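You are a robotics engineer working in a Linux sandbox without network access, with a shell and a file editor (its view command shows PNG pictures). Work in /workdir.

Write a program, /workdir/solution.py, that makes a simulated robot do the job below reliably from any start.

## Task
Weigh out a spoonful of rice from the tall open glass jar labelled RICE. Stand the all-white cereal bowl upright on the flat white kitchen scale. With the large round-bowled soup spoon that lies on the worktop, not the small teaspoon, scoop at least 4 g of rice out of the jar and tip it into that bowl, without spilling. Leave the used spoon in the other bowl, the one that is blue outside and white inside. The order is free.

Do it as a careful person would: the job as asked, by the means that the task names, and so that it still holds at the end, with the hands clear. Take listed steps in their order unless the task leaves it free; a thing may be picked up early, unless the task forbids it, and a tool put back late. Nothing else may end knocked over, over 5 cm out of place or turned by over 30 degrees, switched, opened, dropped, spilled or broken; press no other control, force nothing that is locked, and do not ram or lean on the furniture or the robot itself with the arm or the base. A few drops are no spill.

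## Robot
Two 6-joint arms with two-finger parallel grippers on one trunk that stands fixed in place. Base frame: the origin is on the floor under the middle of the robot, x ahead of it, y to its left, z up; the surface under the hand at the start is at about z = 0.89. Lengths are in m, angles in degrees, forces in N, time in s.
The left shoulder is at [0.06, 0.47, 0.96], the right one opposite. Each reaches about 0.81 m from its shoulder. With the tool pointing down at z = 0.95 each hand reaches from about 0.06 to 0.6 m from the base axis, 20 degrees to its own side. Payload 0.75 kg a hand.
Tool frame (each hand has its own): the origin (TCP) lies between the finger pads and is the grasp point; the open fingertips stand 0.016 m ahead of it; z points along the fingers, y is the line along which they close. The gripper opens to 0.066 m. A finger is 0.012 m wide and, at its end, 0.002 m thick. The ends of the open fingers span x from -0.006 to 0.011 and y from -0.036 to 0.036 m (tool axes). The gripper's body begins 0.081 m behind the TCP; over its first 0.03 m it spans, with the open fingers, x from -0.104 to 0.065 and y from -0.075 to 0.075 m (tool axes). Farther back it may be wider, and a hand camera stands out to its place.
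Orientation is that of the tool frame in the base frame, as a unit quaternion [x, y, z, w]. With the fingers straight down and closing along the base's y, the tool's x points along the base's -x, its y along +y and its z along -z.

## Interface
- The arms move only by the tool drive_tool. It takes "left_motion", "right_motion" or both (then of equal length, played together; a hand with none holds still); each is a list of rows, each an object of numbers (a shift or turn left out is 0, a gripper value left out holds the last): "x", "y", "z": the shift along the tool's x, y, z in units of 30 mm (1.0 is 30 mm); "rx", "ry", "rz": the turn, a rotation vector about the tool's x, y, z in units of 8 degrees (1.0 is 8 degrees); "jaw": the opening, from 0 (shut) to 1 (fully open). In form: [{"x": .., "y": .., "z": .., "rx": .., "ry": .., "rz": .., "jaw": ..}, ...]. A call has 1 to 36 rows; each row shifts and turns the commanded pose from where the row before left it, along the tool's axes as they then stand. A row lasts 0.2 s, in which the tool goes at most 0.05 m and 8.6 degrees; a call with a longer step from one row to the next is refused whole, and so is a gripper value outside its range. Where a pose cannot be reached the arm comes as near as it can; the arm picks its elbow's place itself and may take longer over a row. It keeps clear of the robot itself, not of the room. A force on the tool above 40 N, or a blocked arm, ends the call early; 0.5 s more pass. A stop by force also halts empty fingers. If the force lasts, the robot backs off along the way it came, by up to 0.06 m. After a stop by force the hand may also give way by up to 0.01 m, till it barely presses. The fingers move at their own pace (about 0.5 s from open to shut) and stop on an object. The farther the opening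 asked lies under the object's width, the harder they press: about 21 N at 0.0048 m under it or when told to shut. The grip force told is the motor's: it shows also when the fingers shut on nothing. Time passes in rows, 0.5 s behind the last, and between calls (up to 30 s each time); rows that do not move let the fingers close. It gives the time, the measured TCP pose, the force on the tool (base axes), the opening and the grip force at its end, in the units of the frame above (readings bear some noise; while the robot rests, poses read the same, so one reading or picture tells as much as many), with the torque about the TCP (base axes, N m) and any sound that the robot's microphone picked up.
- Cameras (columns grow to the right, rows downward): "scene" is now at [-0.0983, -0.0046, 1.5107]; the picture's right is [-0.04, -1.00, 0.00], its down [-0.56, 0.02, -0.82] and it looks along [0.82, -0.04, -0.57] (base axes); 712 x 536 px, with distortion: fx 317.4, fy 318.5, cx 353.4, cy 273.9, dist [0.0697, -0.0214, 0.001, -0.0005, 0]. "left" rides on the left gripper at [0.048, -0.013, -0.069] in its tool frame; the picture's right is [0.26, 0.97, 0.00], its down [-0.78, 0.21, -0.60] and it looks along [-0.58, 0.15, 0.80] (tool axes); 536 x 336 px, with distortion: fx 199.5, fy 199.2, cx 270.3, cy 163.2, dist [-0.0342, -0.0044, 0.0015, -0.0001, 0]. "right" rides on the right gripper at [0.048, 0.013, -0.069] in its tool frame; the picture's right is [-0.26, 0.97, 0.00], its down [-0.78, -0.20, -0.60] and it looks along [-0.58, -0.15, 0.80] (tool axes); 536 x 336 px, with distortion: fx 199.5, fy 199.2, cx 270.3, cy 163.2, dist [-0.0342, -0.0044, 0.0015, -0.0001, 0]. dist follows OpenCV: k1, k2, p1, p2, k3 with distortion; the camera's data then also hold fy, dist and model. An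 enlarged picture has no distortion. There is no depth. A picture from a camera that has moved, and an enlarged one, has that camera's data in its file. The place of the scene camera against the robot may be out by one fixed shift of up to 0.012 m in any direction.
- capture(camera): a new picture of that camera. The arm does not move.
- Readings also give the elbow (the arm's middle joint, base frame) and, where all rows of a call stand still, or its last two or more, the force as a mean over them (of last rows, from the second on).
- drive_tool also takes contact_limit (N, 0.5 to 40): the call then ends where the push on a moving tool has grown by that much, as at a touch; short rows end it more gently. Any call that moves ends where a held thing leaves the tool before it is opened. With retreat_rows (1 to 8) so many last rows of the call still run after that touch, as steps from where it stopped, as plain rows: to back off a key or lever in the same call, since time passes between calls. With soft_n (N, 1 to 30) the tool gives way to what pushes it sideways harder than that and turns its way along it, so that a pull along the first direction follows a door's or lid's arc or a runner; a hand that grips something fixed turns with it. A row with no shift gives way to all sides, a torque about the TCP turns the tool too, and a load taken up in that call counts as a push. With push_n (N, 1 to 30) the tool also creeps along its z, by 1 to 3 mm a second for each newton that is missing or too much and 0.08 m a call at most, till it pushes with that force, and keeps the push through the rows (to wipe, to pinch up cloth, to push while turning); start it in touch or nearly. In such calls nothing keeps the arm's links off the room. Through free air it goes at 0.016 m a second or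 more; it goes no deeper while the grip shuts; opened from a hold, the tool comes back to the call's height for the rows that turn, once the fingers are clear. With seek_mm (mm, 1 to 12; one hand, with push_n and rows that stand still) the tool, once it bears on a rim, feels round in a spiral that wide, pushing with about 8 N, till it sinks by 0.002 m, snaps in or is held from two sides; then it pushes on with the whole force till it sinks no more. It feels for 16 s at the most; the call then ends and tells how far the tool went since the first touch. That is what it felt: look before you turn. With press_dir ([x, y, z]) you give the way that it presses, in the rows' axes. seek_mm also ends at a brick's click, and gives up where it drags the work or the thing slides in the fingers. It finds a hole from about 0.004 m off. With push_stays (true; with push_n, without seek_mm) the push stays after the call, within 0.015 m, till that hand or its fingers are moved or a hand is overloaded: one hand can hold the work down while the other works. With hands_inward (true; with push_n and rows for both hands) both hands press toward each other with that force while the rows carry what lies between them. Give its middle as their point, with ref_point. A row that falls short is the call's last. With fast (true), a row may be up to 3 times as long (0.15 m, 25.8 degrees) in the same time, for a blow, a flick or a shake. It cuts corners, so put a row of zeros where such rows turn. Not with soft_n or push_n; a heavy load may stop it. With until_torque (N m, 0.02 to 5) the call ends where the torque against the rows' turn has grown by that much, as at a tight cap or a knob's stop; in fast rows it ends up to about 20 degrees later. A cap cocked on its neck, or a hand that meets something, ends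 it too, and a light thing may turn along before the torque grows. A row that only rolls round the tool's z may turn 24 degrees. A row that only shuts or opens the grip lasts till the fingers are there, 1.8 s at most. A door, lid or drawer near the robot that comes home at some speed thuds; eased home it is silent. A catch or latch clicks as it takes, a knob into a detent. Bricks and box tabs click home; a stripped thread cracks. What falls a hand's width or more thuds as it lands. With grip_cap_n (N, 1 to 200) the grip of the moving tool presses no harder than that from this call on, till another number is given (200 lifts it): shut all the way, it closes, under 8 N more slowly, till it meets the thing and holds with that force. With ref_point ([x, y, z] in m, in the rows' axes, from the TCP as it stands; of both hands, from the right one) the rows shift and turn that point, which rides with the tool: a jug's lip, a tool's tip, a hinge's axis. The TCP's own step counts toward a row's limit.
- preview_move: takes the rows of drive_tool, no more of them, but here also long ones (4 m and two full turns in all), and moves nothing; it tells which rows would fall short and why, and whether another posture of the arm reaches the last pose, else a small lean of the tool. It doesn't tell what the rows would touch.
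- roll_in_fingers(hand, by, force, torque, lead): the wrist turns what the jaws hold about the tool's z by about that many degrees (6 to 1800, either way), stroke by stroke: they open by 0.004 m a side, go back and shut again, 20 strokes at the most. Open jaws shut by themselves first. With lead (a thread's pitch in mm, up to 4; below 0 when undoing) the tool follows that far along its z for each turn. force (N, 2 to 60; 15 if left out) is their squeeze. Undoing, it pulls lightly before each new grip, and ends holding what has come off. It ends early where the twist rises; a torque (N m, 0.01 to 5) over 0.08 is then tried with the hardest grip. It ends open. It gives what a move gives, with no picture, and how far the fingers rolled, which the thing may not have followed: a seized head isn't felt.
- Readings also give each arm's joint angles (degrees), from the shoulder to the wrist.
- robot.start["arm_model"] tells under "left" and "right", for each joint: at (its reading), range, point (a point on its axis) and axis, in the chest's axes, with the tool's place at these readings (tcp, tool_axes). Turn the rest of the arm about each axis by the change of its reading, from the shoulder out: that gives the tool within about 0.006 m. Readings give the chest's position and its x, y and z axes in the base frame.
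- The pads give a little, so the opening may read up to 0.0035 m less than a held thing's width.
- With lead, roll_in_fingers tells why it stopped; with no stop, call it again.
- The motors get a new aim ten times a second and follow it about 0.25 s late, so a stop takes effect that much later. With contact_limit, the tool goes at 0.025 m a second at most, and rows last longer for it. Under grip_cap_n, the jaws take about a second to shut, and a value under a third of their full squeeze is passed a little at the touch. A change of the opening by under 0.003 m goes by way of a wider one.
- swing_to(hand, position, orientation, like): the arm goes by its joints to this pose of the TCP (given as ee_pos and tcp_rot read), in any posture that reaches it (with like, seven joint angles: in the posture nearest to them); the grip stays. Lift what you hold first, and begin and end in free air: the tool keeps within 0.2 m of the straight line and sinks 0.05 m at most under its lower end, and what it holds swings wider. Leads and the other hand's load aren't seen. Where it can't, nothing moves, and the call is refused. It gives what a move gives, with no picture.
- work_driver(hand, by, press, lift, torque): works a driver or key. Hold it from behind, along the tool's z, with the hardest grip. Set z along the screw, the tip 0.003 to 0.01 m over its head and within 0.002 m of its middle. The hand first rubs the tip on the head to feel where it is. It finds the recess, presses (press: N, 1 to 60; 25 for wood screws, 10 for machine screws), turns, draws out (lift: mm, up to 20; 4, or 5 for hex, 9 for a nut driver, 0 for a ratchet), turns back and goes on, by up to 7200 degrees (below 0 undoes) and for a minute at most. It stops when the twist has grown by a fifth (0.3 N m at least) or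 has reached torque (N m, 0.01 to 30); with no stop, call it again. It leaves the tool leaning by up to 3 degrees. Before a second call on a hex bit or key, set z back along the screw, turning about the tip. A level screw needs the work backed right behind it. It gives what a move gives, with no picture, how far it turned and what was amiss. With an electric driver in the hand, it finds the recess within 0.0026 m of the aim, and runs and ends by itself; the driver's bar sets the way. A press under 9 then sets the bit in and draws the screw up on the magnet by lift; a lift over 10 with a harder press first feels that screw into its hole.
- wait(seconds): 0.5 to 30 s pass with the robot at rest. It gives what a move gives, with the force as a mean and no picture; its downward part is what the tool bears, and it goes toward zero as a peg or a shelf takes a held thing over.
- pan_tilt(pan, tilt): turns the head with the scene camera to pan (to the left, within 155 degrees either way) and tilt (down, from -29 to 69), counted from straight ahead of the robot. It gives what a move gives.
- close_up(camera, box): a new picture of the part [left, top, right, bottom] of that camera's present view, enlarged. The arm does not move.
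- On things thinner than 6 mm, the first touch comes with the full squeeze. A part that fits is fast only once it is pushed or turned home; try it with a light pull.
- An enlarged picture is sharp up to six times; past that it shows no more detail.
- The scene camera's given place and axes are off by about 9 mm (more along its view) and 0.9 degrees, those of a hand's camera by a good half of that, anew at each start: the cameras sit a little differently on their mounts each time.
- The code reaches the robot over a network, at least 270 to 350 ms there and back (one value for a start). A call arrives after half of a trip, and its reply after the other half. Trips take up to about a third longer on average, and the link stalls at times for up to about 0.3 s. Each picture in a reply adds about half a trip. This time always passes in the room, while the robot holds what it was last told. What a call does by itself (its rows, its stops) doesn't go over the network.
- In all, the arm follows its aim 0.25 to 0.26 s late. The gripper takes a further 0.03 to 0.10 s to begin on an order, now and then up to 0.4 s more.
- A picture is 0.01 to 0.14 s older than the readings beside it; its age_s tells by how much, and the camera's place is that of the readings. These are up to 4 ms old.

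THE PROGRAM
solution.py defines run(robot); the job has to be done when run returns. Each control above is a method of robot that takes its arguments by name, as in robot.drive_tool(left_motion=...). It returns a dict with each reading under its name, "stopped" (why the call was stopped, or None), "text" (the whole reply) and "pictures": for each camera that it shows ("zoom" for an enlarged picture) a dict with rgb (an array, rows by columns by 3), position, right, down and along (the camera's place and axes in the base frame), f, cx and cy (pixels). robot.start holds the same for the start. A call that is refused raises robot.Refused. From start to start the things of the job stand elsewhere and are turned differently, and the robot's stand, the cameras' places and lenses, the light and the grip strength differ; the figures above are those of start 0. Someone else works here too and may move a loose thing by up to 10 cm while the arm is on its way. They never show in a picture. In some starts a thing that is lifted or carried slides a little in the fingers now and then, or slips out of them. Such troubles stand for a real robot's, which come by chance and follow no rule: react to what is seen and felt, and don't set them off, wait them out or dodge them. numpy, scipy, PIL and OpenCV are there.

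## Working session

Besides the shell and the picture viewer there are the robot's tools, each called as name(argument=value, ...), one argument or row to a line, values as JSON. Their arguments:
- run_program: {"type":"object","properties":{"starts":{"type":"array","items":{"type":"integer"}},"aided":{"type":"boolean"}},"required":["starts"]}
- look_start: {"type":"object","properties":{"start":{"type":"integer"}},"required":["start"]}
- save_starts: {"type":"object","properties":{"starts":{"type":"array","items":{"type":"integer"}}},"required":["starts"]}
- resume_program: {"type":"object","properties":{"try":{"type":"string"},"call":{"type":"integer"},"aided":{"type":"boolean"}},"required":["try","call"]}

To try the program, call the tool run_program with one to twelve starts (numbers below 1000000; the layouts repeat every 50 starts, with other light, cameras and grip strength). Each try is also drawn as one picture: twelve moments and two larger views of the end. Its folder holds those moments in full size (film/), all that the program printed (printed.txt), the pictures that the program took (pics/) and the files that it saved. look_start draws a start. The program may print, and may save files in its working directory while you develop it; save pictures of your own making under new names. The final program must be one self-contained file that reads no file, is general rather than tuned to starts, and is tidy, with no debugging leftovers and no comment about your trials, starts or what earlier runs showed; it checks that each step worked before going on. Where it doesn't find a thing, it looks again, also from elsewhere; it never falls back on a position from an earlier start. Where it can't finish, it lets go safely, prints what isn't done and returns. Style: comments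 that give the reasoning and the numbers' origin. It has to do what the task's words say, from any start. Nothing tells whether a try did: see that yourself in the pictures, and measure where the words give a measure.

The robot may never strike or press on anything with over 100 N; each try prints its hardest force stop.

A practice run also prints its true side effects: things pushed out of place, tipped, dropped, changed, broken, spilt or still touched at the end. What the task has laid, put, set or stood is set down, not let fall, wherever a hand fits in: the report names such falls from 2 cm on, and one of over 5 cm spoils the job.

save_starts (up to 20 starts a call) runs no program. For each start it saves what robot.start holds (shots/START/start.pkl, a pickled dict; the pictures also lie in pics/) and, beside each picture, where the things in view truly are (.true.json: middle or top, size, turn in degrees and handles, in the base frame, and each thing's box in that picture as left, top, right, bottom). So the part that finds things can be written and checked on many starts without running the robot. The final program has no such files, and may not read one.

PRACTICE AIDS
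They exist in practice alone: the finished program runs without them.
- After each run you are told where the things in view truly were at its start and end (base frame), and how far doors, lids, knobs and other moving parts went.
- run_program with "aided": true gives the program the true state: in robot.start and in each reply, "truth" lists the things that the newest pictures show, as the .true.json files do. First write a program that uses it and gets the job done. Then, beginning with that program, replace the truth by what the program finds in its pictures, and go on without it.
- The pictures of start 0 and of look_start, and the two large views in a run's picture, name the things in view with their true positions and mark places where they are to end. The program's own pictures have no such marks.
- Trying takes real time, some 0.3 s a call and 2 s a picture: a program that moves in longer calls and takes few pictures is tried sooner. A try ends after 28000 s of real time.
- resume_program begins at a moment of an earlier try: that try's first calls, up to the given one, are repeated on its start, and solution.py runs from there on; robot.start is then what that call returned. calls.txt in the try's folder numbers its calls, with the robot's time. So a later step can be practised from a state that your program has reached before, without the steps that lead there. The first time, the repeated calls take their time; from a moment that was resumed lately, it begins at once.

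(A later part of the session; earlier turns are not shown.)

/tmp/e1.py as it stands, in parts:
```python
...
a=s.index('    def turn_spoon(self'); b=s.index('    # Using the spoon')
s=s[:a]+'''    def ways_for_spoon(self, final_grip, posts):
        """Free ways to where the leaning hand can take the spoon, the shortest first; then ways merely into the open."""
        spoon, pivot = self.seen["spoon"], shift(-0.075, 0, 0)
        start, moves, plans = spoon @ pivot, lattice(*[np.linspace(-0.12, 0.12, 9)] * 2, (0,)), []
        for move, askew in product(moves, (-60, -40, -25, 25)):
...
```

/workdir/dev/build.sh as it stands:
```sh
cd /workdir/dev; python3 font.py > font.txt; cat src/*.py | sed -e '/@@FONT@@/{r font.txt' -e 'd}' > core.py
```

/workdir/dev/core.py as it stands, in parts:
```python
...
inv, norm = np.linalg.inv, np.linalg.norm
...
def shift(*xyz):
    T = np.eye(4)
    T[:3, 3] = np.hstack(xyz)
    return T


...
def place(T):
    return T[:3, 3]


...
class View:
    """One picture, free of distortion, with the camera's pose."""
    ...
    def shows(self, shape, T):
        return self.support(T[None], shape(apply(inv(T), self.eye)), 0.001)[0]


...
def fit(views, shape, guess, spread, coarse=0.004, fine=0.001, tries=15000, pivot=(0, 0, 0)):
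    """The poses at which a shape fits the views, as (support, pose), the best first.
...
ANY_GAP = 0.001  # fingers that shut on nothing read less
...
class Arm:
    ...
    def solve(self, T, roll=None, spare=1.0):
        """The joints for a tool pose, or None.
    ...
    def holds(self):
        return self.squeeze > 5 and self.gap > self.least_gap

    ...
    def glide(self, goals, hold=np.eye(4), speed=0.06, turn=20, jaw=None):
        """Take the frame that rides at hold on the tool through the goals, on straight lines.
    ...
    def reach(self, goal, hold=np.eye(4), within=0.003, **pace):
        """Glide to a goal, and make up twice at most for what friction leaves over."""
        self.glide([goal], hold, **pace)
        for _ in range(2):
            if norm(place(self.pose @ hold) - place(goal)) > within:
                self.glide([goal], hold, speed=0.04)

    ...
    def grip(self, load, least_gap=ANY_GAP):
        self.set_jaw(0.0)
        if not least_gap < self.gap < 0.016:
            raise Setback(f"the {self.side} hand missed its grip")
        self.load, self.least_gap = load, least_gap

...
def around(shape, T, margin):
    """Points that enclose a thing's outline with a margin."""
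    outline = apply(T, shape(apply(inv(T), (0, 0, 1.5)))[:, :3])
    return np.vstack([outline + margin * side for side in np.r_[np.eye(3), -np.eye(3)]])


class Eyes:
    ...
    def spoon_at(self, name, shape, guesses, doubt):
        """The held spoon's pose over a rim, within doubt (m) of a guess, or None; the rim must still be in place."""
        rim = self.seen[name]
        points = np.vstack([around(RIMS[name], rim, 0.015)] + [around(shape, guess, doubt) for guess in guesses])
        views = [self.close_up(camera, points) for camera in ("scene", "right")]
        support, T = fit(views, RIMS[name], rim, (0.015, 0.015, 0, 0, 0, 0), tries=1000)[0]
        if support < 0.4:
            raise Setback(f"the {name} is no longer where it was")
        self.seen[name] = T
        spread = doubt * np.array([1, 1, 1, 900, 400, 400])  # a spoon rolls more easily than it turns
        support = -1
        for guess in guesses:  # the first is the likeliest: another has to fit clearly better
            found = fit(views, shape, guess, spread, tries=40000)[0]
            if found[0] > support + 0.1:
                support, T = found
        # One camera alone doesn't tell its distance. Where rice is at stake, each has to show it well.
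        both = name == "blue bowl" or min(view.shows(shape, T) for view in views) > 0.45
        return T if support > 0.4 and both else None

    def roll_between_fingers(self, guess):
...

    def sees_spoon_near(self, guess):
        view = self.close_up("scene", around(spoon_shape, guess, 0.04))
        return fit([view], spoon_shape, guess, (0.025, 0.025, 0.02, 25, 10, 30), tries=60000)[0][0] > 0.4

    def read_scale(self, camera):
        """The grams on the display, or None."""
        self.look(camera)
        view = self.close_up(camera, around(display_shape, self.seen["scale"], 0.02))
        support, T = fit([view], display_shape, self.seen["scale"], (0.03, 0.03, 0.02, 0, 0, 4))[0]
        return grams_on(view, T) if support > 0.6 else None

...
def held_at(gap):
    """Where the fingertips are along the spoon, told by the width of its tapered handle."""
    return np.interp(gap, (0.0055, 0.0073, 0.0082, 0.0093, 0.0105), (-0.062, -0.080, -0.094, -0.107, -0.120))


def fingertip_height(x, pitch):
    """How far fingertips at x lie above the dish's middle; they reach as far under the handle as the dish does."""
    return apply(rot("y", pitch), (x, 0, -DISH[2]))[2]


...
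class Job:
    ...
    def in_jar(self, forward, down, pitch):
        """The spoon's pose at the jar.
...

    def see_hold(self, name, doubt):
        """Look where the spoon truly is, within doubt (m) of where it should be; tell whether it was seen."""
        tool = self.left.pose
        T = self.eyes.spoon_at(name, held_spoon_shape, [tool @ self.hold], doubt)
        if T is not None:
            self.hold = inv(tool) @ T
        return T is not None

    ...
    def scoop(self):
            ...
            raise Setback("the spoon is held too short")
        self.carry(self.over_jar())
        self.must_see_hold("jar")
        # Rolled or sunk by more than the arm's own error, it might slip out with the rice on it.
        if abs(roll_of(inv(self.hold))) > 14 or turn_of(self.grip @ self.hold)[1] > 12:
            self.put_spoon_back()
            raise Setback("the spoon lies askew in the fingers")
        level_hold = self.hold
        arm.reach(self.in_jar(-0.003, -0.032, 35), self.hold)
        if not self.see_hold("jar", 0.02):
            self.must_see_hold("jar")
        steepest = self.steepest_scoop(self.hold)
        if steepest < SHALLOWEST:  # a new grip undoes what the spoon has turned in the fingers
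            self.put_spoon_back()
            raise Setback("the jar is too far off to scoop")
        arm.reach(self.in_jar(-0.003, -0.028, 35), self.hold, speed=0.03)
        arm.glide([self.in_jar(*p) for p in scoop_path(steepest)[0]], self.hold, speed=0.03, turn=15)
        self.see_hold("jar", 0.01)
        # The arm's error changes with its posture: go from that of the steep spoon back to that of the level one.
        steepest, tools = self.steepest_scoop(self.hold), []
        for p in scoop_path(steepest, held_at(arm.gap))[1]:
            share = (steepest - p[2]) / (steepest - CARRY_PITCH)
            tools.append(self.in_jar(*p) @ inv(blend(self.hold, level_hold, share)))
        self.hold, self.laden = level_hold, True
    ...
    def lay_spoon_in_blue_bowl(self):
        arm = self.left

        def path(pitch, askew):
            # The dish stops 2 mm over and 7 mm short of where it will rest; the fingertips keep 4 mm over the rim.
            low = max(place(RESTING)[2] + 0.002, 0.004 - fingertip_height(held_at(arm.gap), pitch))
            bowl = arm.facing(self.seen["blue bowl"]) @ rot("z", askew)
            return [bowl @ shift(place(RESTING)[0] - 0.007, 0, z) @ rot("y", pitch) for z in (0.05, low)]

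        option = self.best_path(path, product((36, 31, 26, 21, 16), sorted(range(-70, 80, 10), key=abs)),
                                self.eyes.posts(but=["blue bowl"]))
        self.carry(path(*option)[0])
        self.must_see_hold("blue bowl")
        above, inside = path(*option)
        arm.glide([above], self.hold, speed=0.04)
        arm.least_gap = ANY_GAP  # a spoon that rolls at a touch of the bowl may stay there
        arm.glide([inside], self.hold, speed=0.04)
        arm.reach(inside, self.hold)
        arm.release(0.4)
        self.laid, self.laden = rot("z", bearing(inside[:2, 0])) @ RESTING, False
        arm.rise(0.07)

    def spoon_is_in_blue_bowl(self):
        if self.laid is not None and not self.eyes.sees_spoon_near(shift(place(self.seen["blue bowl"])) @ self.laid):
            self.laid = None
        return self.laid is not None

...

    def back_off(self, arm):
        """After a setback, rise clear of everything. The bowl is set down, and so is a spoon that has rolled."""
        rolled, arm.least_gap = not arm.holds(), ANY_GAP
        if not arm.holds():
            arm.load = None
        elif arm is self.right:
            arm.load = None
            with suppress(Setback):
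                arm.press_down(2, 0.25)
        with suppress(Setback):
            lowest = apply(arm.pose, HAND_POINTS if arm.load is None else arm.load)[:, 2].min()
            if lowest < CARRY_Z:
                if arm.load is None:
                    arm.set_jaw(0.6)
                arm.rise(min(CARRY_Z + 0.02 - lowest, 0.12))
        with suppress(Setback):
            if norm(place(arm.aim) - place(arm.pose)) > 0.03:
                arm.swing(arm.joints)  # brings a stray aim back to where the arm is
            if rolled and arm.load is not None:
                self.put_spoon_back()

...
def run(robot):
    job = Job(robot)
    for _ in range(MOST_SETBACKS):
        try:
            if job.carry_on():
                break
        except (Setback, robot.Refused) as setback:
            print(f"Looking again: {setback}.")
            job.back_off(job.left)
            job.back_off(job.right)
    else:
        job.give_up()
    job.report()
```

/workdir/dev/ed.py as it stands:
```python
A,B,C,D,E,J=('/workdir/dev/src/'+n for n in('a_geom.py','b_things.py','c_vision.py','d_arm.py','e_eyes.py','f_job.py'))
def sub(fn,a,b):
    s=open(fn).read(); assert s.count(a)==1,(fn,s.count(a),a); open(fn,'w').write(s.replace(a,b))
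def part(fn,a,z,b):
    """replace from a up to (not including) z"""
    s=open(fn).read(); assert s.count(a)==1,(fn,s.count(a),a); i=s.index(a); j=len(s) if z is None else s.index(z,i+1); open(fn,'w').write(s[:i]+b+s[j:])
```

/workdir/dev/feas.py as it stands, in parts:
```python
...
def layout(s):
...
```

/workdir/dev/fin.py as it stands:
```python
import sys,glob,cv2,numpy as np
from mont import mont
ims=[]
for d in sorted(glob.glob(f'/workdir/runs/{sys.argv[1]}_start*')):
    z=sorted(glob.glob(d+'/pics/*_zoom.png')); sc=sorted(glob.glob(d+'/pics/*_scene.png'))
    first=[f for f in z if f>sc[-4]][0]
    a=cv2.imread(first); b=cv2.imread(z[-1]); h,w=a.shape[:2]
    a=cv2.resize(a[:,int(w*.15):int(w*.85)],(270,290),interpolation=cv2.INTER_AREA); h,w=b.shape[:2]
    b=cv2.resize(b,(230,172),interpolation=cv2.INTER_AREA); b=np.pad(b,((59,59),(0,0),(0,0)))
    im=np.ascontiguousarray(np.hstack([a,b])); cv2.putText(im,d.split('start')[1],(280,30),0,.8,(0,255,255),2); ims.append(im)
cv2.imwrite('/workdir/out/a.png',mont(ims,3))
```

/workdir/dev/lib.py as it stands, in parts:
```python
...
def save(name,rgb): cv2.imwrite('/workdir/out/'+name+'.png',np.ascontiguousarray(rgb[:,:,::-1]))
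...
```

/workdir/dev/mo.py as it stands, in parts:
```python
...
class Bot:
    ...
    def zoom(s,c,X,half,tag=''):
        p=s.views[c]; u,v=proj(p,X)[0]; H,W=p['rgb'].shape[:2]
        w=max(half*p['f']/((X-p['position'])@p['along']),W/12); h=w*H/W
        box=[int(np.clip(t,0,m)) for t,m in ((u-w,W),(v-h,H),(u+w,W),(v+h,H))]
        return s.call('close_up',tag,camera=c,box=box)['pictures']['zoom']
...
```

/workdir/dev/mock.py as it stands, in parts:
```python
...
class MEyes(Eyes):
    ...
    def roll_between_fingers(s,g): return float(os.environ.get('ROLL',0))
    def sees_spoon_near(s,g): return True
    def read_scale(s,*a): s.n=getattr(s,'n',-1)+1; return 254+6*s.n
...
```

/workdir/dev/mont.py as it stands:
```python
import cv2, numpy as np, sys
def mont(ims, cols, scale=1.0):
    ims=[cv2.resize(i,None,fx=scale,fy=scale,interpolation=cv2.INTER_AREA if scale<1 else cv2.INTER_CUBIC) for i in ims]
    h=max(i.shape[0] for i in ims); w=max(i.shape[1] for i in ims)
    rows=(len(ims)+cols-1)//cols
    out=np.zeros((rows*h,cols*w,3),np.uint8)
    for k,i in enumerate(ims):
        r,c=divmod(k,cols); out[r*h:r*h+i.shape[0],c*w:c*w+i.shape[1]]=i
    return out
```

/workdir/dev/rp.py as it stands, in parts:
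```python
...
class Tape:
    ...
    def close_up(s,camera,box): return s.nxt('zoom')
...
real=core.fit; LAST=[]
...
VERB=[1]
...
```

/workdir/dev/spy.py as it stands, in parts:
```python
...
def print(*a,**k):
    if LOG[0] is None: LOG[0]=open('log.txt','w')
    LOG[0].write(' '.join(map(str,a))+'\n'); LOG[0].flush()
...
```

```bash
cd /workdir/dev; python3 - <<'E'
from ed import *
sub(J,'''        T = self.eyes.spoon_at(name, held_spoon_shape, [tool @ self.hold], doubt)
''','''        # Over the blue bowl the handle's tail shows too, and tells how high the fingers are over the rim.
        shape = spoon_shape if name == "blue bowl" else held_spoon_shape
        T = self.eyes.spoon_at(name, shape, [tool @ self.hold], doubt)
''')
sub(E,'''        # One camera alone doesn't tell its distance. Where rice is at stake, each has to show it well.
        both = name == "blue bowl" or min(view.shows(shape, T) for view in views) > 0.45
        return T if support > 0.4 and both else None
''','''        if name == "blue bowl":  # there the fingers hide a part of the shape
            return T if support > 0.33 else None
        # One camera alone doesn't tell its distance. Where rice is at stake, each has to show it well.
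        return T if min(view.shows(shape, T) for view in views) > 0.45 else None
''')
sub(J,'''    def see_hold(self, name, doubt):''','''    def at_mouth(self, height):
        """The spoon just over the jar's mouth, pitched as far toward its dive as the arm reaches."""
        for pitch in (35, 31, 27, 23):
            spoon = self.in_jar(-0.003, -height, pitch)
            if self.left.solve(spoon @ inv(self.hold), spare=0.5) is not None:
                break
        return spoon

    def see_hold(self, name, doubt):''')
sub(J,"arm.reach(self.in_jar(-0.003, -0.032, 35), self.hold)","arm.reach(self.at_mouth(0.032), self.hold)")
sub(J,"arm.reach(self.in_jar(-0.003, -0.028, 35), self.hold, speed=0.03)","arm.reach(self.at_mouth(0.028), self.hold, speed=0.03)")
sub(J,"the fingertips keep 4 mm over the rim.","the fingertips keep 7 mm over the rim.")
sub(J,"0.004 - fingertip_height(held_at(arm.gap), pitch))","0.007 - fingertip_height(held_at(arm.gap), pitch))")
sub(J,'''        arm.glide([inside], self.hold, speed=0.04)
        arm.reach(inside, self.hold)
''','''        # The long way down can end 0.01 m too low, so it stops short. What the last bit
        # leaves over isn't made up for: 2 N on its rim tip the bowl.
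        for height in (0.015, 0):
            arm.glide([shift(0, 0, height) @ inside], self.hold, speed=0.04)
''')
sub(J,'''    def back_off(self, arm):
        """After a setback, rise clear of everything. The bowl is set down, and so is a spoon that has rolled."""
        rolled, arm.least_gap = not arm.holds(), ANY_GAP
''','''    def back_off(self, arm, regrip=False):
        """After a setback, rise clear of everything. The bowl is set down, and so is a spoon that needs a new grip."""
        regrip, arm.least_gap = regrip or not arm.holds(), ANY_GAP
''')
sub(J,"            if rolled and arm.load is not None:","            if regrip and arm.load is not None:")
sub(J,'''    job = Job(robot)
''','''    job, last_trouble = Job(robot), None
''')
sub(J,'''            job.back_off(job.left)
            job.back_off(job.right)
''','''            # The same trouble twice running may come from how the spoon is held.
            job.back_off(job.left, regrip=str(setback) == last_trouble and not job.laden)
            job.back_off(job.right)
            last_trouble = str(setback)
''')
E
sh build.sh; python3 lint.py; time OMP_NUM_THREADS=1 timeout 560 python3 fz.py "list(range(1200))+list(range(1200,6000,50))" 2>&1 | cut -c1-300 | tail -40
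```

```text
long []
unused in display_shape {'eye'}
attr never read set()
blank runs [] trailing 0
[]
50 0 {'weigh_out_rice/scoop: the jar is too far off to scoo': 1}
324 24 {'weigh_out_rice/scoop: the spoon lies askew in the fi': 1, 'CRASH AssertionError()back_off/rise/drive/drive_tool': 1}
950 0 {'weigh_out_rice/scoop: the jar is too far off to scoo': 1}
2250 0 {'weigh_out_rice/scoop: the jar is too far off to scoo': 1}
3100 0 {'weigh_out_rice/scoop: the jar is too far off to scoo': 3}
4400 0 {'weigh_out_rice/scoop: the jar is too far off to scoo': 7, "weigh_out_rice/scoop/reach/glide: a move is out of the left arm'": 2}
5800 0 {'weigh_out_rice/scoop: the jar is too far off to scoo': 2}
failed 1 of 1296
real	3m47.072s
user	7m27.146s
sys	0m0.884s
```

```bash
cd /workdir/dev; cat > rp3.py <<'E'
from rp import *
from feas import layout
VERB[0]=0; out=[]
for run in sorted(glob.glob('/workdir/runs/059_*')+glob.glob('/workdir/runs/060_*')):
    n=int(run.split('start')[1]); t=Tape(run.split('/')[-1]); t.i=len(t.fs)-1
    if n==3400: continue
    v=View(t.close_up(0,0)['pictures']['zoom'],np.eye(4)); b=shift(layout(n%50)['B'][:2],.951)
    out.append((n,round(float(real([v],bowl_shape,b,(0.03,0.03,0.03,2,2,0))[0][0]),2)))
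print(out)
E
python3 rp3.py
```

```text
[(3313, 0.79), (3314, 0.89), (3317, 0.8), (3320, 0.84), (3323, 0.76), (3327, 0.9), (3329, 0.82), (3332, 0.88), (3333, 0.84), (3338, 0.88), (3339, 0.77), (3346, 0.76), (3402, 0.91), (3408, 0.82), (3409, 0.8), (3418, 0.87), (3421, 0.9), (3424, 0.83), (3428, 0.91), (3431, 0.25), (3435, 0.91), (3440, 0.88), (3442, 0.88)]
```

```bash
cd /workdir/dev; python3 - <<'E'
from ed import *
part(E,"    def sees_spoon_near(self, guess):","    def read_scale",'''    def sees_spoon_in(self, bowl, laid):
        """Whether the scene camera shows the bowl upright, and the spoon about as it was laid from its middle."""
        spoon = shift(place(bowl)) @ laid
        view = self.close_up("scene", around(spoon_shape, spoon, 0.04))
        return (fit([view], bowl_shape, bowl, (0.04, 0.04, 0.03, 2, 2, 0))[0][0] > 0.4
                and fit([view], spoon_shape, spoon, (0.025, 0.025, 0.02, 25, 10, 30), tries=60000)[0][0] > 0.4)

''')
sub(J,'self.eyes.sees_spoon_near(shift(place(self.seen["blue bowl"])) @ self.laid)','self.eyes.sees_spoon_in(self.seen["blue bowl"], self.laid)')
sub('/workdir/dev/mock.py','def sees_spoon_near(s,g)','def sees_spoon_in(s,*a)')
E
sh build.sh; python3 lint.py; OMP_NUM_THREADS=1 python3 mock.py | awk '{print $2}' | sort | uniq -c; cp -r src src_v64; cp core.py ../solution.py; python3 fin.py 060
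```

```text
long []
unused in display_shape {'eye'}
attr never read set()
blank runs [] trailing 0
[]
     50 ok
```

View /workdir/out/a.png

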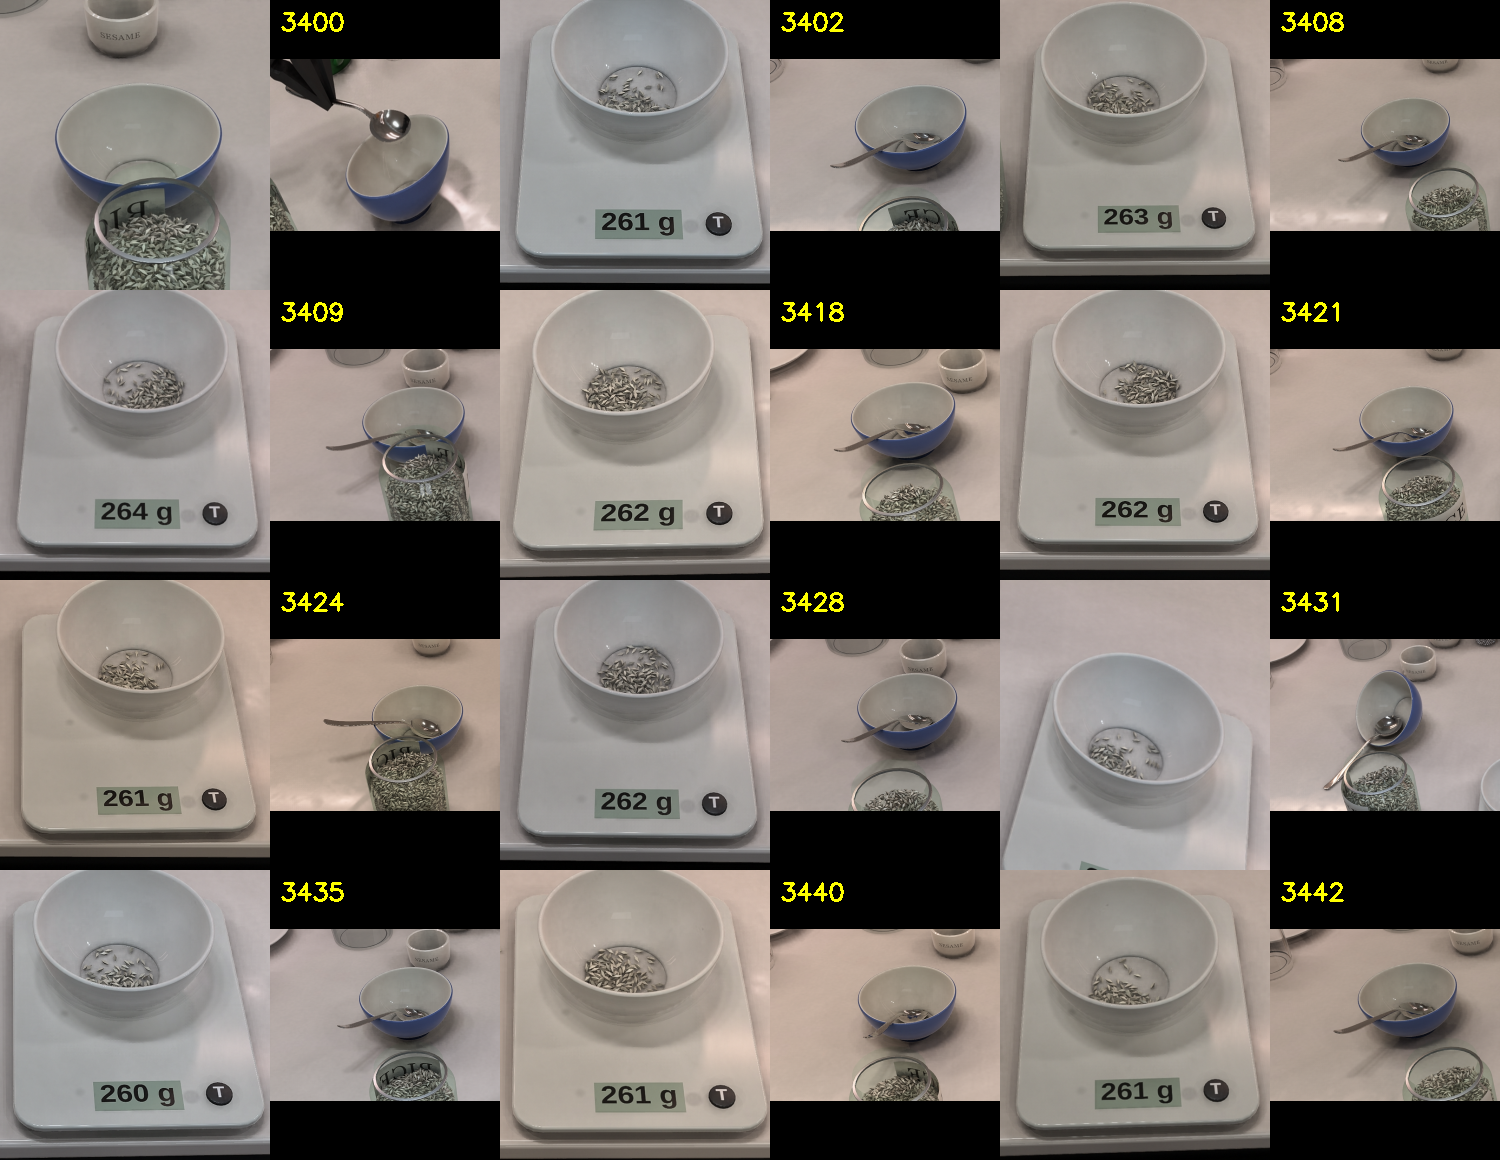

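run_program(
  starts=[3400,3431,3500,3501,3505,3511,3518,3526,3535,3543,3548,3549],
)

```text
start 3400: the program ran to its end; ended at 338 s after 199 calls; force stops 0; side effects: none; picture: runs/064_start3400/film.png
truly, at the start (base frame, m): cereal bowl middle [0.524, -0.337, 0.921], turned 4.0 degrees; kitchen scale pan top [0.428, -0.17, 0.908], turned -90.0 degrees; soup spoon middle [0.484, 0.216, 0.899], turned -28.0 degrees; rice jar middle [0.408, 0.014, 0.969], turned 141.0 degrees; cereal bowl middle [0.593, 0.035, 0.921], turned 71.0 degrees; kitchen scale tare button middle [0.324, -0.225, 0.909], slid to -0.0 (shut 0.0, open 0.002); kitchen scale middle [0.41, -0.17, 0.899], turned -90.0 degrees; mug middle [0.66, 0.452, 0.937], turned -90.0 degrees; teaspoon middle [0.57, 0.7, 0.897], turned -90.0 degrees
truly, at the end (base frame, m): cereal bowl middle [0.432, -0.166, 0.939], turned -13.0 degrees; kitchen scale pan top [0.428, -0.17, 0.908], turned -90.0 degrees; soup spoon middle [0.566, 0.087, 0.948], turned -57.0 degrees; rice jar middle [0.408, 0.014, 0.969], turned 141.0 degrees; cereal bowl middle [0.593, 0.035, 0.921], turned 71.0 degrees; teaspoon middle [0.57, 0.7, 0.897], turned -90.0 degrees
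truly, parts that move: kitchen scale tare button slides from 0 (shut) to 2 (open) mm: -0 at the start, -0 to -0 on the way, -0 at the end; cutlery drawer slides from 0 (shut) to 420 (open) mm: 0 at the start, 0 to 0 on the way, 0 at the end; cloth drawer slides from 0 (shut) to 420 (open) mm: 0 at the start, 0 to 0 on the way, 0 at the end
Looking again: the white bowl isn't where it was seen.

start 3431: the program ran to its end; ended at 213 s after 117 calls; force stops 0; side effects: none; picture: runs/064_start3431/film.png
truly, at the start (base frame, m): cereal bowl middle [0.395, -0.429, 0.921], turned -147.0 degrees; kitchen scale pan top [0.378, -0.02, 0.908], turned -90.0 degrees; soup spoon middle [0.387, 0.371, 0.899], turned -38.0 degrees; rice jar middle [0.346, 0.181, 0.969], turned -148.0 degrees; cereal bowl middle [0.576, 0.198, 0.921], turned 103.0 degrees; kitchen scale tare button middle [0.274, -0.075, 0.909], slid to -0.0 (shut 0.0, open 0.002); kitchen scale middle [0.36, -0.02, 0.899], turned -90.0 degrees
truly, at the end (base frame, m): cereal bowl middle [0.383, -0.008, 0.939], turned -97.0 degrees; kitchen scale pan top [0.378, -0.02, 0.908], turned -90.0 degrees; soup spoon middle [0.529, 0.222, 0.946], turned -28.0 degrees; rice jar middle [0.346, 0.181, 0.969], turned -148.0 degrees; cereal bowl middle [0.576, 0.198, 0.921], turned 103.0 degrees; over-door hook middle [0.277, -0.778, 0.826], turned -90.0 degrees; mug middle [0.61, 0.602, 0.937], turned -90.0 degrees; tea towel loop middle [0.272, -0.778, 0.797], turned -90.0 degrees; teaspoon middle [0.52, 0.85, 0.897], turned -90.0 degrees
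truly, parts that move: kitchen scale tare button slides from 0 (shut) to 2 (open) mm: -0 at the start, -0 to -0 on the way, -0 at the end; cutlery drawer slides from 0 (shut) to 420 (open) mm: 0 at the start, 0 to 0 on the way, 0 at the end; cloth drawer slides from 0 (shut) to 420 (open) mm: 0 at the start, 0 to 0 on the way, 0 at the end

start 3500: the program ran to its end; ended at 240 s after 141 calls; force stops 0; side effects: none; picture: runs/064_start3500/film.png
truly, at the start (base frame, m): cereal bowl middle [0.524, -0.337, 0.921], turned 4.0 degrees; kitchen scale pan top [0.428, -0.17, 0.908], turned -90.0 degrees; soup spoon middle [0.484, 0.216, 0.899], turned -28.0 degrees; rice jar middle [0.408, 0.014, 0.969], turned 141.0 degrees; cereal bowl middle [0.593, 0.035, 0.921], turned 71.0 degrees; kitchen scale tare button middle [0.324, -0.225, 0.909], slid to -0.0 (shut 0.0, open 0.002); kitchen scale middle [0.41, -0.17, 0.899], turned -90.0 degrees; mug middle [0.66, 0.452, 0.937], turned -90.0 degrees; teaspoon middle [0.57, 0.7, 0.897], turned -90.0 degrees
truly, at the end (base frame, m): cereal bowl middle [0.427, -0.148, 0.939], turned 24.0 degrees; kitchen scale pan top [0.428, -0.17, 0.908], turned -90.0 degrees; soup spoon middle [0.576, 0.087, 0.946], turned -66.0 degrees; rice jar middle [0.408, 0.014, 0.969], turned 141.0 degrees; cereal bowl middle [0.593, 0.035, 0.921], turned 71.0 degrees; teaspoon middle [0.57, 0.7, 0.897], turned -90.0 degrees
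truly, parts that move: kitchen scale tare button slides from 0 (shut) to 2 (open) mm: -0 at the start, -0 to -0 on the way, -0 at the end; cutlery drawer slides from 0 (shut) to 420 (open) mm: 0 at the start, 0 to 0 on the way, 0 at the end; cloth drawer slides from 0 (shut) to 420 (open) mm: 0 at the start, 0 to 0 on the way, 0 at the end

start 3501: the program ran to its end; ended at 184 s after 111 calls; force stops 0; side effects: none; picture: runs/064_start3501/film.png
truly, at the start (base frame, m): cereal bowl middle [0.494, -0.277, 0.921], turned -108.0 degrees; kitchen scale pan top [0.478, -0.02, 0.908], turned -90.0 degrees; soup spoon middle [0.498, 0.373, 0.899], turned -100.0 degrees; rice jar middle [0.442, 0.142, 0.969], turned -65.0 degrees; cereal bowl middle [0.659, 0.248, 0.921], turned 43.0 degrees; kitchen scale tare button middle [0.374, -0.075, 0.909], slid to -0.0 (shut 0.0, open 0.002); kitchen scale middle [0.46, -0.02, 0.899], turned -90.0 degrees
truly, at the end (base frame, m): cereal bowl middle [0.478, -0.018, 0.939], turned -85.0 degrees; kitchen scale pan top [0.478, -0.02, 0.908], turned -90.0 degrees; soup spoon middle [0.61, 0.264, 0.945], turned -21.0 degrees; rice jar middle [0.442, 0.142, 0.969], turned -65.0 degrees; cereal bowl middle [0.659, 0.248, 0.921], turned 43.0 degrees; over-door hook middle [0.377, -0.778, 0.826], turned -90.0 degrees; tea towel loop middle [0.372, -0.778, 0.797], turned -90.0 degrees
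truly, parts that move: kitchen scale tare button slides from 0 (shut) to 2 (open) mm: -0 at the start, -0 to -0 on the way, -0 at the end; cutlery drawer slides from 0 (shut) to 420 (open) mm: 0 at the start, 0 to 0 on the way, 0 at the end; cloth drawer slides from 0 (shut) to 420 (open) mm: 0 at the start, 0 to 0 on the way, 0 at the end

start 3505: the program ran to its end; ended at 319 s after 184 calls; force stops 0; side effects: none; picture: runs/064_start3505/film.png
truly, at the start (base frame, m): cereal bowl middle [0.533, -0.367, 0.921], turned -118.0 degrees; kitchen scale pan top [0.428, -0.07, 0.908], turned -90.0 degrees; soup spoon middle [0.493, 0.301, 0.899], turned -22.0 degrees; rice jar middle [0.352, 0.153, 0.969], turned -107.0 degrees; cereal bowl middle [0.56, 0.17, 0.921], turned -90.0 degrees; kitchen scale middle [0.41, -0.07, 0.899], turned -90.0 degrees; kitchen scale tare button middle [0.324, -0.125, 0.909], slid to -0.0 (shut 0.0, open 0.002); over-door hook middle [0.327, -0.828, 0.826], turned -90.0 degrees; tea towel loop middle [0.322, -0.828, 0.797], turned -90.0 degrees
truly, at the end (base frame, m): cereal bowl middle [0.43, -0.069, 0.939], turned -82.0 degrees; kitchen scale pan top [0.428, -0.07, 0.908], turned -90.0 degrees; soup spoon middle [0.535, 0.215, 0.945], turned -61.0 degrees; rice jar middle [0.352, 0.153, 0.969], turned -107.0 degrees; cereal bowl middle [0.56, 0.17, 0.921], turned -90.0 degrees; over-door hook middle [0.327, -0.828, 0.826], turned -90.0 degrees
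truly, parts that move: kitchen scale tare button slides from 0 (shut) to 2 (open) mm: -0 at the start, -0 to -0 on the way, -0 at the end; cutlery drawer slides from 0 (shut) to 420 (open) mm: 0 at the start, 0 to 0 on the way, 0 at the end; cloth drawer slides from 0 (shut) to 420 (open) mm: 0 at the start, 0 to 0 on the way, 0 at the end
Looking again: the white bowl isn't where it was seen.
Looking again: the white bowl is no longer where it was.

start 3511: the program ran to its end; ended at 209 s after 121 calls; force stops 0; side effects: none; picture: runs/064_start3511/film.png
truly, at the start (base frame, m): cereal bowl middle [0.407, -0.348, 0.921], turned -169.0 degrees; kitchen scale pan top [0.378, -0.07, 0.908], turned -90.0 degrees; soup spoon middle [0.43, 0.3, 0.899], turned -90.0 degrees; rice jar middle [0.324, 0.088, 0.969], turned 161.0 degrees; cereal bowl middle [0.505, 0.125, 0.921], turned -174.0 degrees; kitchen scale tare button middle [0.274, -0.125, 0.909], slid to -0.0 (shut 0.0, open 0.002); kitchen scale middle [0.36, -0.07, 0.899], turned -90.0 degrees
truly, at the end (base frame, m): cereal bowl middle [0.392, -0.073, 0.939], turned -142.0 degrees; kitchen scale pan top [0.378, -0.07, 0.908], turned -90.0 degrees; soup spoon middle [0.468, 0.161, 0.945], turned -48.0 degrees; rice jar middle [0.324, 0.088, 0.969], turned 161.0 degrees; cereal bowl middle [0.505, 0.125, 0.921], turned -174.0 degrees; teaspoon middle [0.52, 0.8, 0.897], turned -90.0 degrees; mug middle [0.61, 0.552, 0.937], turned -90.0 degrees; over-door hook middle [0.277, -0.828, 0.826], turned -90.0 degrees
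truly, parts that move: kitchen scale tare button slides from 0 (shut) to 2 (open) mm: -0 at the start, -0 to -0 on the way, -0 at the end; cutlery drawer slides from 0 (shut) to 420 (open) mm: 0 at the start, 0 to 0 on the way, 0 at the end; cloth drawer slides from 0 (shut) to 420 (open) mm: 0 at the start, 0 to 0 on the way, 0 at the end

start 3518: the program ran to its end; ended at 184 s after 110 calls; force stops 0; side effects: none; picture: runs/064_start3518/film.png
truly, at the start (base frame, m): cereal bowl middle [0.572, -0.332, 0.921], turned 146.0 degrees; kitchen scale pan top [0.428, 0.03, 0.908], turned -90.0 degrees; soup spoon middle [0.421, 0.388, 0.899], turned -63.0 degrees; rice jar middle [0.42, 0.23, 0.969], turned -90.0 degrees; cereal bowl middle [0.659, 0.304, 0.921], turned -32.0 degrees; kitchen scale middle [0.41, 0.03, 0.899], turned -90.0 degrees; kitchen scale tare button middle [0.324, -0.025, 0.909], slid to -0.0 (shut 0.0, open 0.002)
truly, at the end (base frame, m): cereal bowl middle [0.422, 0.032, 0.939], turned -175.0 degrees; kitchen scale pan top [0.428, 0.03, 0.908], turned -90.0 degrees; soup spoon middle [0.61, 0.319, 0.945], turned -16.0 degrees; rice jar middle [0.42, 0.23, 0.969], turned -90.0 degrees; cereal bowl middle [0.659, 0.304, 0.921], turned -32.0 degrees; over-door hook middle [0.327, -0.728, 0.826], turned -90.0 degrees; tea towel loop middle [0.322, -0.728, 0.797], turned -90.0 degrees
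truly, parts that move: kitchen scale tare button slides from 0 (shut) to 2 (open) mm: -0 at the start, -0 to -0 on the way, -0 at the end; small tongs arm turns from 0 (shut) to 3 (open) degrees: -0 at the start, -0 to -0 on the way, -0 at the end; cutlery drawer slides from 0 (shut) to 420 (open) mm: 0 at the start, 0 to 0 on the way, 0 at the end

start 3526: the program ran to its end; ended at 221 s after 133 calls; force stops 0; side effects: none; picture: runs/064_start3526/film.png
truly, at the start (base frame, m): cereal bowl middle [0.472, -0.184, 0.921], turned -12.0 degrees; kitchen scale pan top [0.378, 0.03, 0.908], turned -90.0 degrees; soup spoon middle [0.391, 0.345, 0.899], turned -60.0 degrees; rice jar middle [0.365, 0.197, 0.969], turned -176.0 degrees; cereal bowl middle [0.579, 0.249, 0.921], turned 61.0 degrees; kitchen scale middle [0.36, 0.03, 0.899], turned -90.0 degrees; kitchen scale tare button middle [0.274, -0.025, 0.909], slid to -0.0 (shut 0.0, open 0.002); over-door hook middle [0.277, -0.728, 0.826], turned -90.0 degrees; tea towel loop middle [0.272, -0.728, 0.797], turned -90.0 degrees
truly, at the end (base frame, m): cereal bowl middle [0.373, 0.037, 0.939], turned 4.0 degrees; kitchen scale pan top [0.378, 0.03, 0.908], turned -90.0 degrees; soup spoon middle [0.533, 0.274, 0.946], turned -23.0 degrees; rice jar middle [0.365, 0.197, 0.969], turned -176.0 degrees; cereal bowl middle [0.579, 0.249, 0.921], turned 61.0 degrees; over-door hook middle [0.277, -0.728, 0.826], turned -90.0 degrees; tea towel loop middle [0.272, -0.728, 0.797], turned -90.0 degrees; mug middle [0.61, 0.652, 0.937], turned -90.0 degrees
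truly, parts that move: kitchen scale tare button slides from 0 (shut) to 2 (open) mm: -0 at the start, -0 to -0 on the way, -0 at the end; cutlery drawer slides from 0 (shut) to 420 (open) mm: 0 at the start, 0 to 0 on the way, 0 at the end; cloth drawer slides from 0 (shut) to 420 (open) mm: 0 at the start, 0 to 0 on the way, 0 at the end
Looking again: the white bowl is no longer where it was.

start 3535: the program ran to its end; ended at 236 s after 144 calls; force stops 0; side effects: none; picture: runs/064_start3535/film.png
truly, at the start (base frame, m): cereal bowl middle [0.519, -0.312, 0.921], turned -108.0 degrees; kitchen scale pan top [0.428, -0.07, 0.908], turned -90.0 degrees; soup spoon middle [0.455, 0.295, 0.899], turned -143.0 degrees; rice jar middle [0.392, 0.124, 0.969], turned 112.0 degrees; cereal bowl middle [0.643, 0.171, 0.921], turned -100.0 degrees; kitchen scale middle [0.41, -0.07, 0.899], turned -90.0 degrees; kitchen scale tare button middle [0.324, -0.125, 0.909], slid to -0.0 (shut 0.0, open 0.002)
truly, at the end (base frame, m): cereal bowl middle [0.435, -0.064, 0.939], turned -79.0 degrees; kitchen scale pan top [0.428, -0.07, 0.908], turned -90.0 degrees; soup spoon middle [0.598, 0.196, 0.945], turned -27.0 degrees; rice jar middle [0.392, 0.124, 0.969], turned 112.0 degrees; cereal bowl middle [0.643, 0.171, 0.921], turned -100.0 degrees; over-door hook middle [0.327, -0.828, 0.826], turned -90.0 degrees
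truly, parts that move: kitchen scale tare button slides from 0 (shut) to 2 (open) mm: -0 at the start, -0 to -0 on the way, -0 at the end; cutlery drawer slides from 0 (shut) to 420 (open) mm: 0 at the start, 0 to 0 on the way, 0 at the end; cloth drawer slides from 0 (shut) to 420 (open) mm: 0 at the start, 0 to 0 on the way, 0 at the end
Looking again: the white bowl isn't where it was seen.

start 3543: the program ran to its end; ended at 196 s after 111 calls; force stops 0; side effects: none; picture: runs/064_start3543/film.png
truly, at the start (base frame, m): cereal bowl middle [0.492, -0.298, 0.921], turned -92.0 degrees; kitchen scale pan top [0.428, -0.07, 0.908], turned -90.0 degrees; soup spoon middle [0.417, 0.293, 0.899], turned -111.0 degrees; rice jar middle [0.371, 0.116, 0.969], turned 64.0 degrees; cereal bowl middle [0.579, 0.203, 0.921], turned 23.0 degrees; kitchen scale tare button middle [0.324, -0.125, 0.909], slid to -0.0 (shut 0.0, open 0.002); kitchen scale middle [0.41, -0.07, 0.899], turned -90.0 degrees
truly, at the end (base frame, m): cereal bowl middle [0.429, -0.063, 0.939], turned -62.0 degrees; kitchen scale pan top [0.428, -0.066, 0.908], turned -88.0 degrees; soup spoon middle [0.534, 0.23, 0.945], turned -27.0 degrees; rice jar middle [0.371, 0.116, 0.969], turned 64.0 degrees; cereal bowl middle [0.579, 0.203, 0.921], turned 24.0 degrees; over-door hook middle [0.327, -0.828, 0.826], turned -90.0 degrees
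truly, parts that move: kitchen scale tare button slides from 0 (shut) to 2 (open) mm: -0 at the start, -0 to -0 on the way, -0 at the end; cutlery drawer slides from 0 (shut) to 420 (open) mm: 0 at the start, 0 to 0 on the way, 0 at the end; cloth drawer slides from 0 (shut) to 420 (open) mm: 0 at the start, 0 to 0 on the way, 0 at the end

start 3548: the program ran to its end; ended at 256 s after 143 calls; force stops 0; side effects: none; picture: runs/064_start3548/film.png
truly, at the start (base frame, m): cereal bowl middle [0.391, -0.365, 0.921], turned 106.0 degrees; kitchen scale pan top [0.378, -0.02, 0.908], turned -90.0 degrees; soup spoon middle [0.43, 0.345, 0.899], turned -176.0 degrees; rice jar middle [0.294, 0.189, 0.969], turned 40.0 degrees; cereal bowl middle [0.453, 0.207, 0.921], turned 95.0 degrees; kitchen scale tare button middle [0.274, -0.075, 0.909], slid to -0.0 (shut 0.0, open 0.002); kitchen scale middle [0.36, -0.02, 0.899], turned -90.0 degrees
truly, at the end (base frame, m): cereal bowl middle [0.382, -0.019, 0.939], turned 142.0 degrees; kitchen scale pan top [0.378, -0.02, 0.908], turned -90.0 degrees; soup spoon middle [0.424, 0.249, 0.945], turned -58.0 degrees; rice jar middle [0.294, 0.189, 0.969], turned 40.0 degrees; cereal bowl middle [0.453, 0.207, 0.921], turned 95.0 degrees; over-door hook middle [0.277, -0.778, 0.826], turned -90.0 degrees; mug middle [0.61, 0.602, 0.937], turned -90.0 degrees; tea towel loop middle [0.272, -0.778, 0.797], turned -90.0 degrees; teaspoon middle [0.52, 0.85, 0.897], turned -90.0 degrees
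truly, parts that move: kitchen scale tare button slides from 0 (shut) to 2 (open) mm: -0 at the start, -0 to -0 on the way, -0 at the end; cutlery drawer slides from 0 (shut) to 420 (open) mm: 0 at the start, 0 to 0 on the way, 0 at the end; cloth drawer slides from 0 (shut) to 420 (open) mm: 0 at the start, 0 to 0 on the way, 0 at the end

start 3549: the program ran to its end; ended at 181 s after 108 calls; force stops 0; side effects: none; picture: runs/064_start3549/film.png
truly, at the start (base frame, m): cereal bowl middle [0.429, -0.194, 0.921], turned 173.0 degrees; kitchen scale pan top [0.378, -0.02, 0.908], turned -90.0 degrees; soup spoon middle [0.43, 0.35, 0.899], turned -90.0 degrees; rice jar middle [0.34, 0.134, 0.969], turned 12.0 degrees; cereal bowl middle [0.587, 0.204, 0.921], turned 99.0 degrees; kitchen scale tare button middle [0.274, -0.075, 0.909], slid to -0.0 (shut 0.0, open 0.002); kitchen scale middle [0.36, -0.02, 0.899], turned -90.0 degrees
truly, at the end (base frame, m): cereal bowl middle [0.381, -0.018, 0.939], turned -169.0 degrees; kitchen scale pan top [0.378, -0.02, 0.908], turned -90.0 degrees; soup spoon middle [0.542, 0.227, 0.945], turned -24.0 degrees; rice jar middle [0.34, 0.134, 0.969], turned 12.0 degrees; cereal bowl middle [0.587, 0.204, 0.921], turned 99.0 degrees; over-door hook middle [0.277, -0.778, 0.826], turned -90.0 degrees; mug middle [0.61, 0.602, 0.937], turned -90.0 degrees; tea towel loop middle [0.272, -0.778, 0.797], turned -90.0 degrees; teaspoon middle [0.52, 0.85, 0.897], turned -90.0 degrees
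truly, parts that move: kitchen scale tare button slides from 0 (shut) to 2 (open) mm: -0 at the start, -0 to -0 on the way, -0 at the end; cutlery drawer slides from 0 (shut) to 420 (open) mm: 0 at the start, 0 to 0 on the way, 0 at the end; cloth drawer slides from 0 (shut) to 420 (open) mm: 0 at the start, 0 to 0 on the way, 0 at the end
```

```bash
cd /workdir/dev; python3 fin.py 064; awk '{printf "%s:%s:%s ", $1, $2, substr($4,1,5)}' ../runs/064_start3543/calls.txt | cut -c1-700; ls ../runs/064_start3543/pics | grep png | head -24 | tr '\n' ' '
```

```text
1:2.9:swing 2:6.0:swing 3:7.5:pan_t 4:7.9:captu 5:9.1:close 6:10.2:captu 7:11.4:close 8:12.2:captu 9:13.3:close 10:14.1:captu 11:15.0:close 12:17.2:drive 13:19.5:swing 14:20.2:captu 15:23.2:drive 16:23.6:captu 17:26.5:drive 18:28.4:drive 19:30.6:drive 20:31.9:drive 21:35.3:drive 22:37.3:wait 23:37.9:captu 24:39.0:close 25:40.6:drive 26:42.2:drive 27:43.3:drive 28:44.4:drive 29:47.3:drive 30:49.7:drive 31:51.8:drive 32:54.7:swing 33:55.0:captu 34:56.0:close 35:56.8:captu 36:57.5:close 37:59.8:drive 38:62.7:swing 39:63.0:captu 40:63.8:close 41:64.7:close 42:65.6:close 43:66.4:captu 44:67.0:close 45:67.9:close 46:68.7:close 47:69.8:captu 48:70.5:close 49:71.7:close 50:73.8:drive 51:76.1:swing 5
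000_left.png 000_right.png 000_scene.png 005_scene.png 006_zoom.png 007_scene.png 008_zoom.png 009_scene.png 010_zoom.png 011_scene.png 012_zoom.png 016_right.png 018_right.png 028_scene.png 029_zoom.png 040_scene.png 041_zoom.png 042_scene.png 043_zoom.png 047_scene.png 048_zoom.png 049_zoom.png 050_zoom.png 051_right.png 
```

View /workdir/out/a.png

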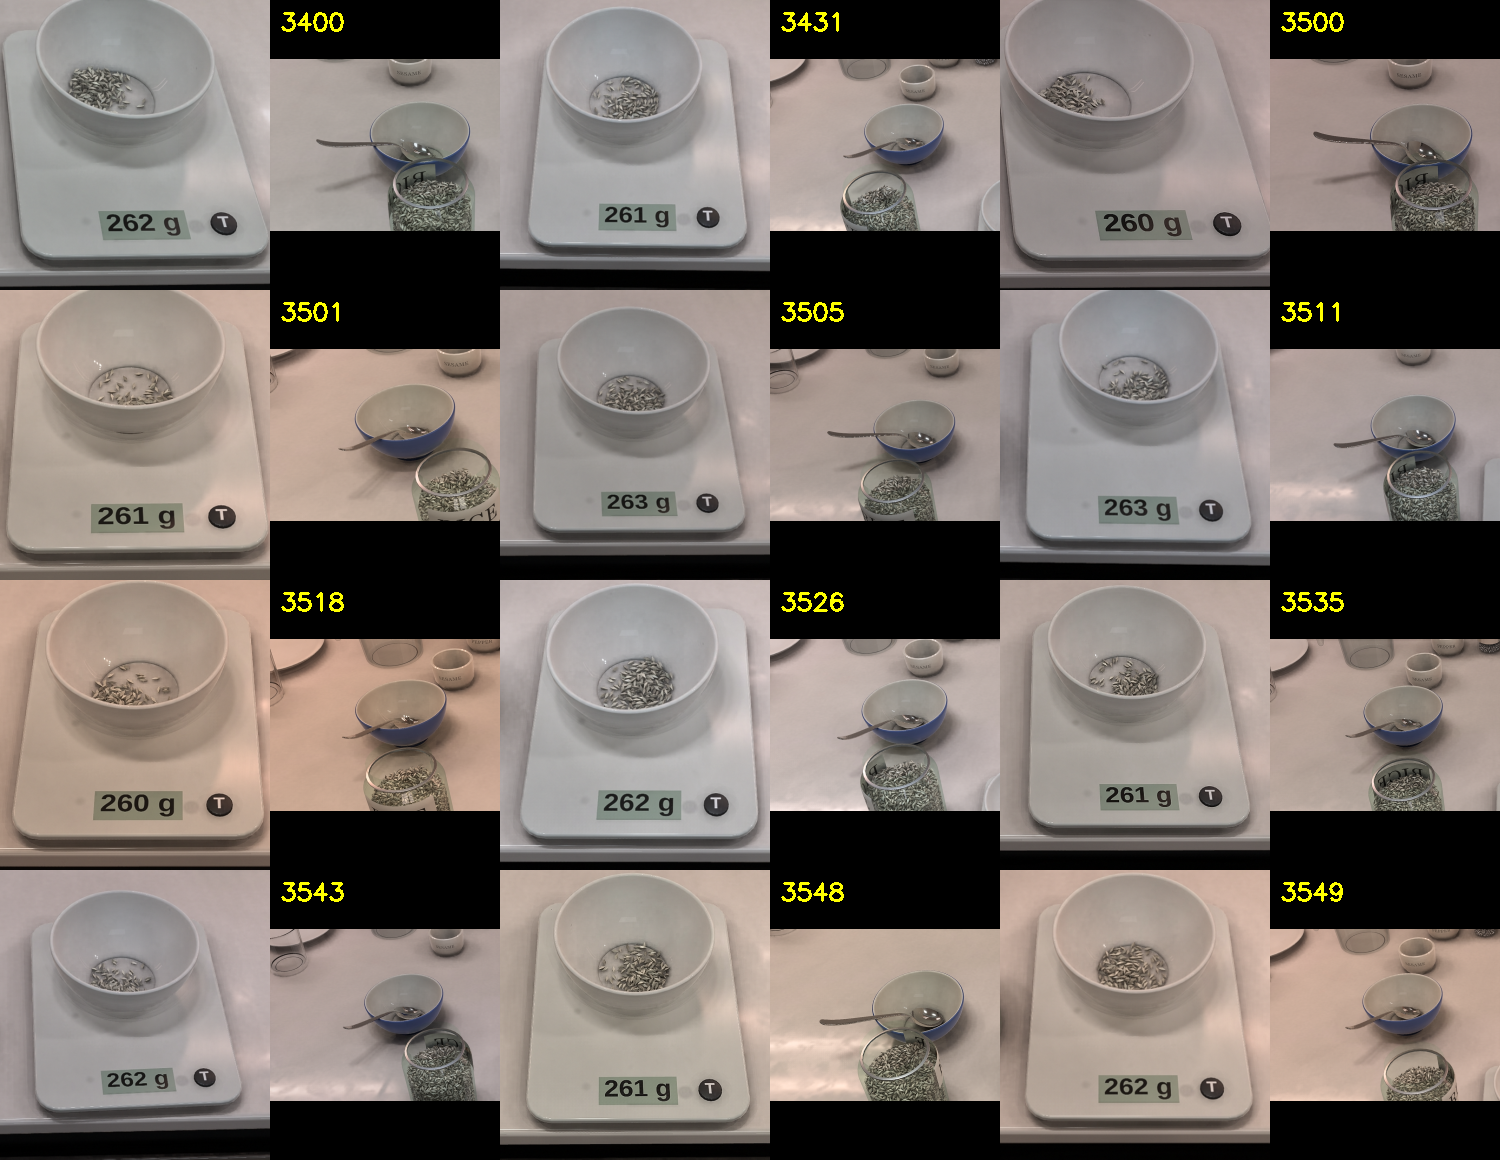

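```bash
cd /workdir; python3 - <<'E'
from PIL import Image
import glob
fs=['runs/064_start3543/pics/'+f for f in('006_zoom.png','029_zoom.png','041_zoom.png')]
for r in ('3549','3501','3500'):
    z=sorted(glob.glob(f'runs/064_start{r}/pics/*zoom.png')); fs.append(z[4])
W=Image.new('RGB',(1350,680))
for i,f in enumerate(fs):
    im=Image.open(f); im.thumbnail((450,340)); W.paste(im,(450*(i%3),340*(i//3)))
W.save('out/a.png')
E
```

```text
(no output)
```

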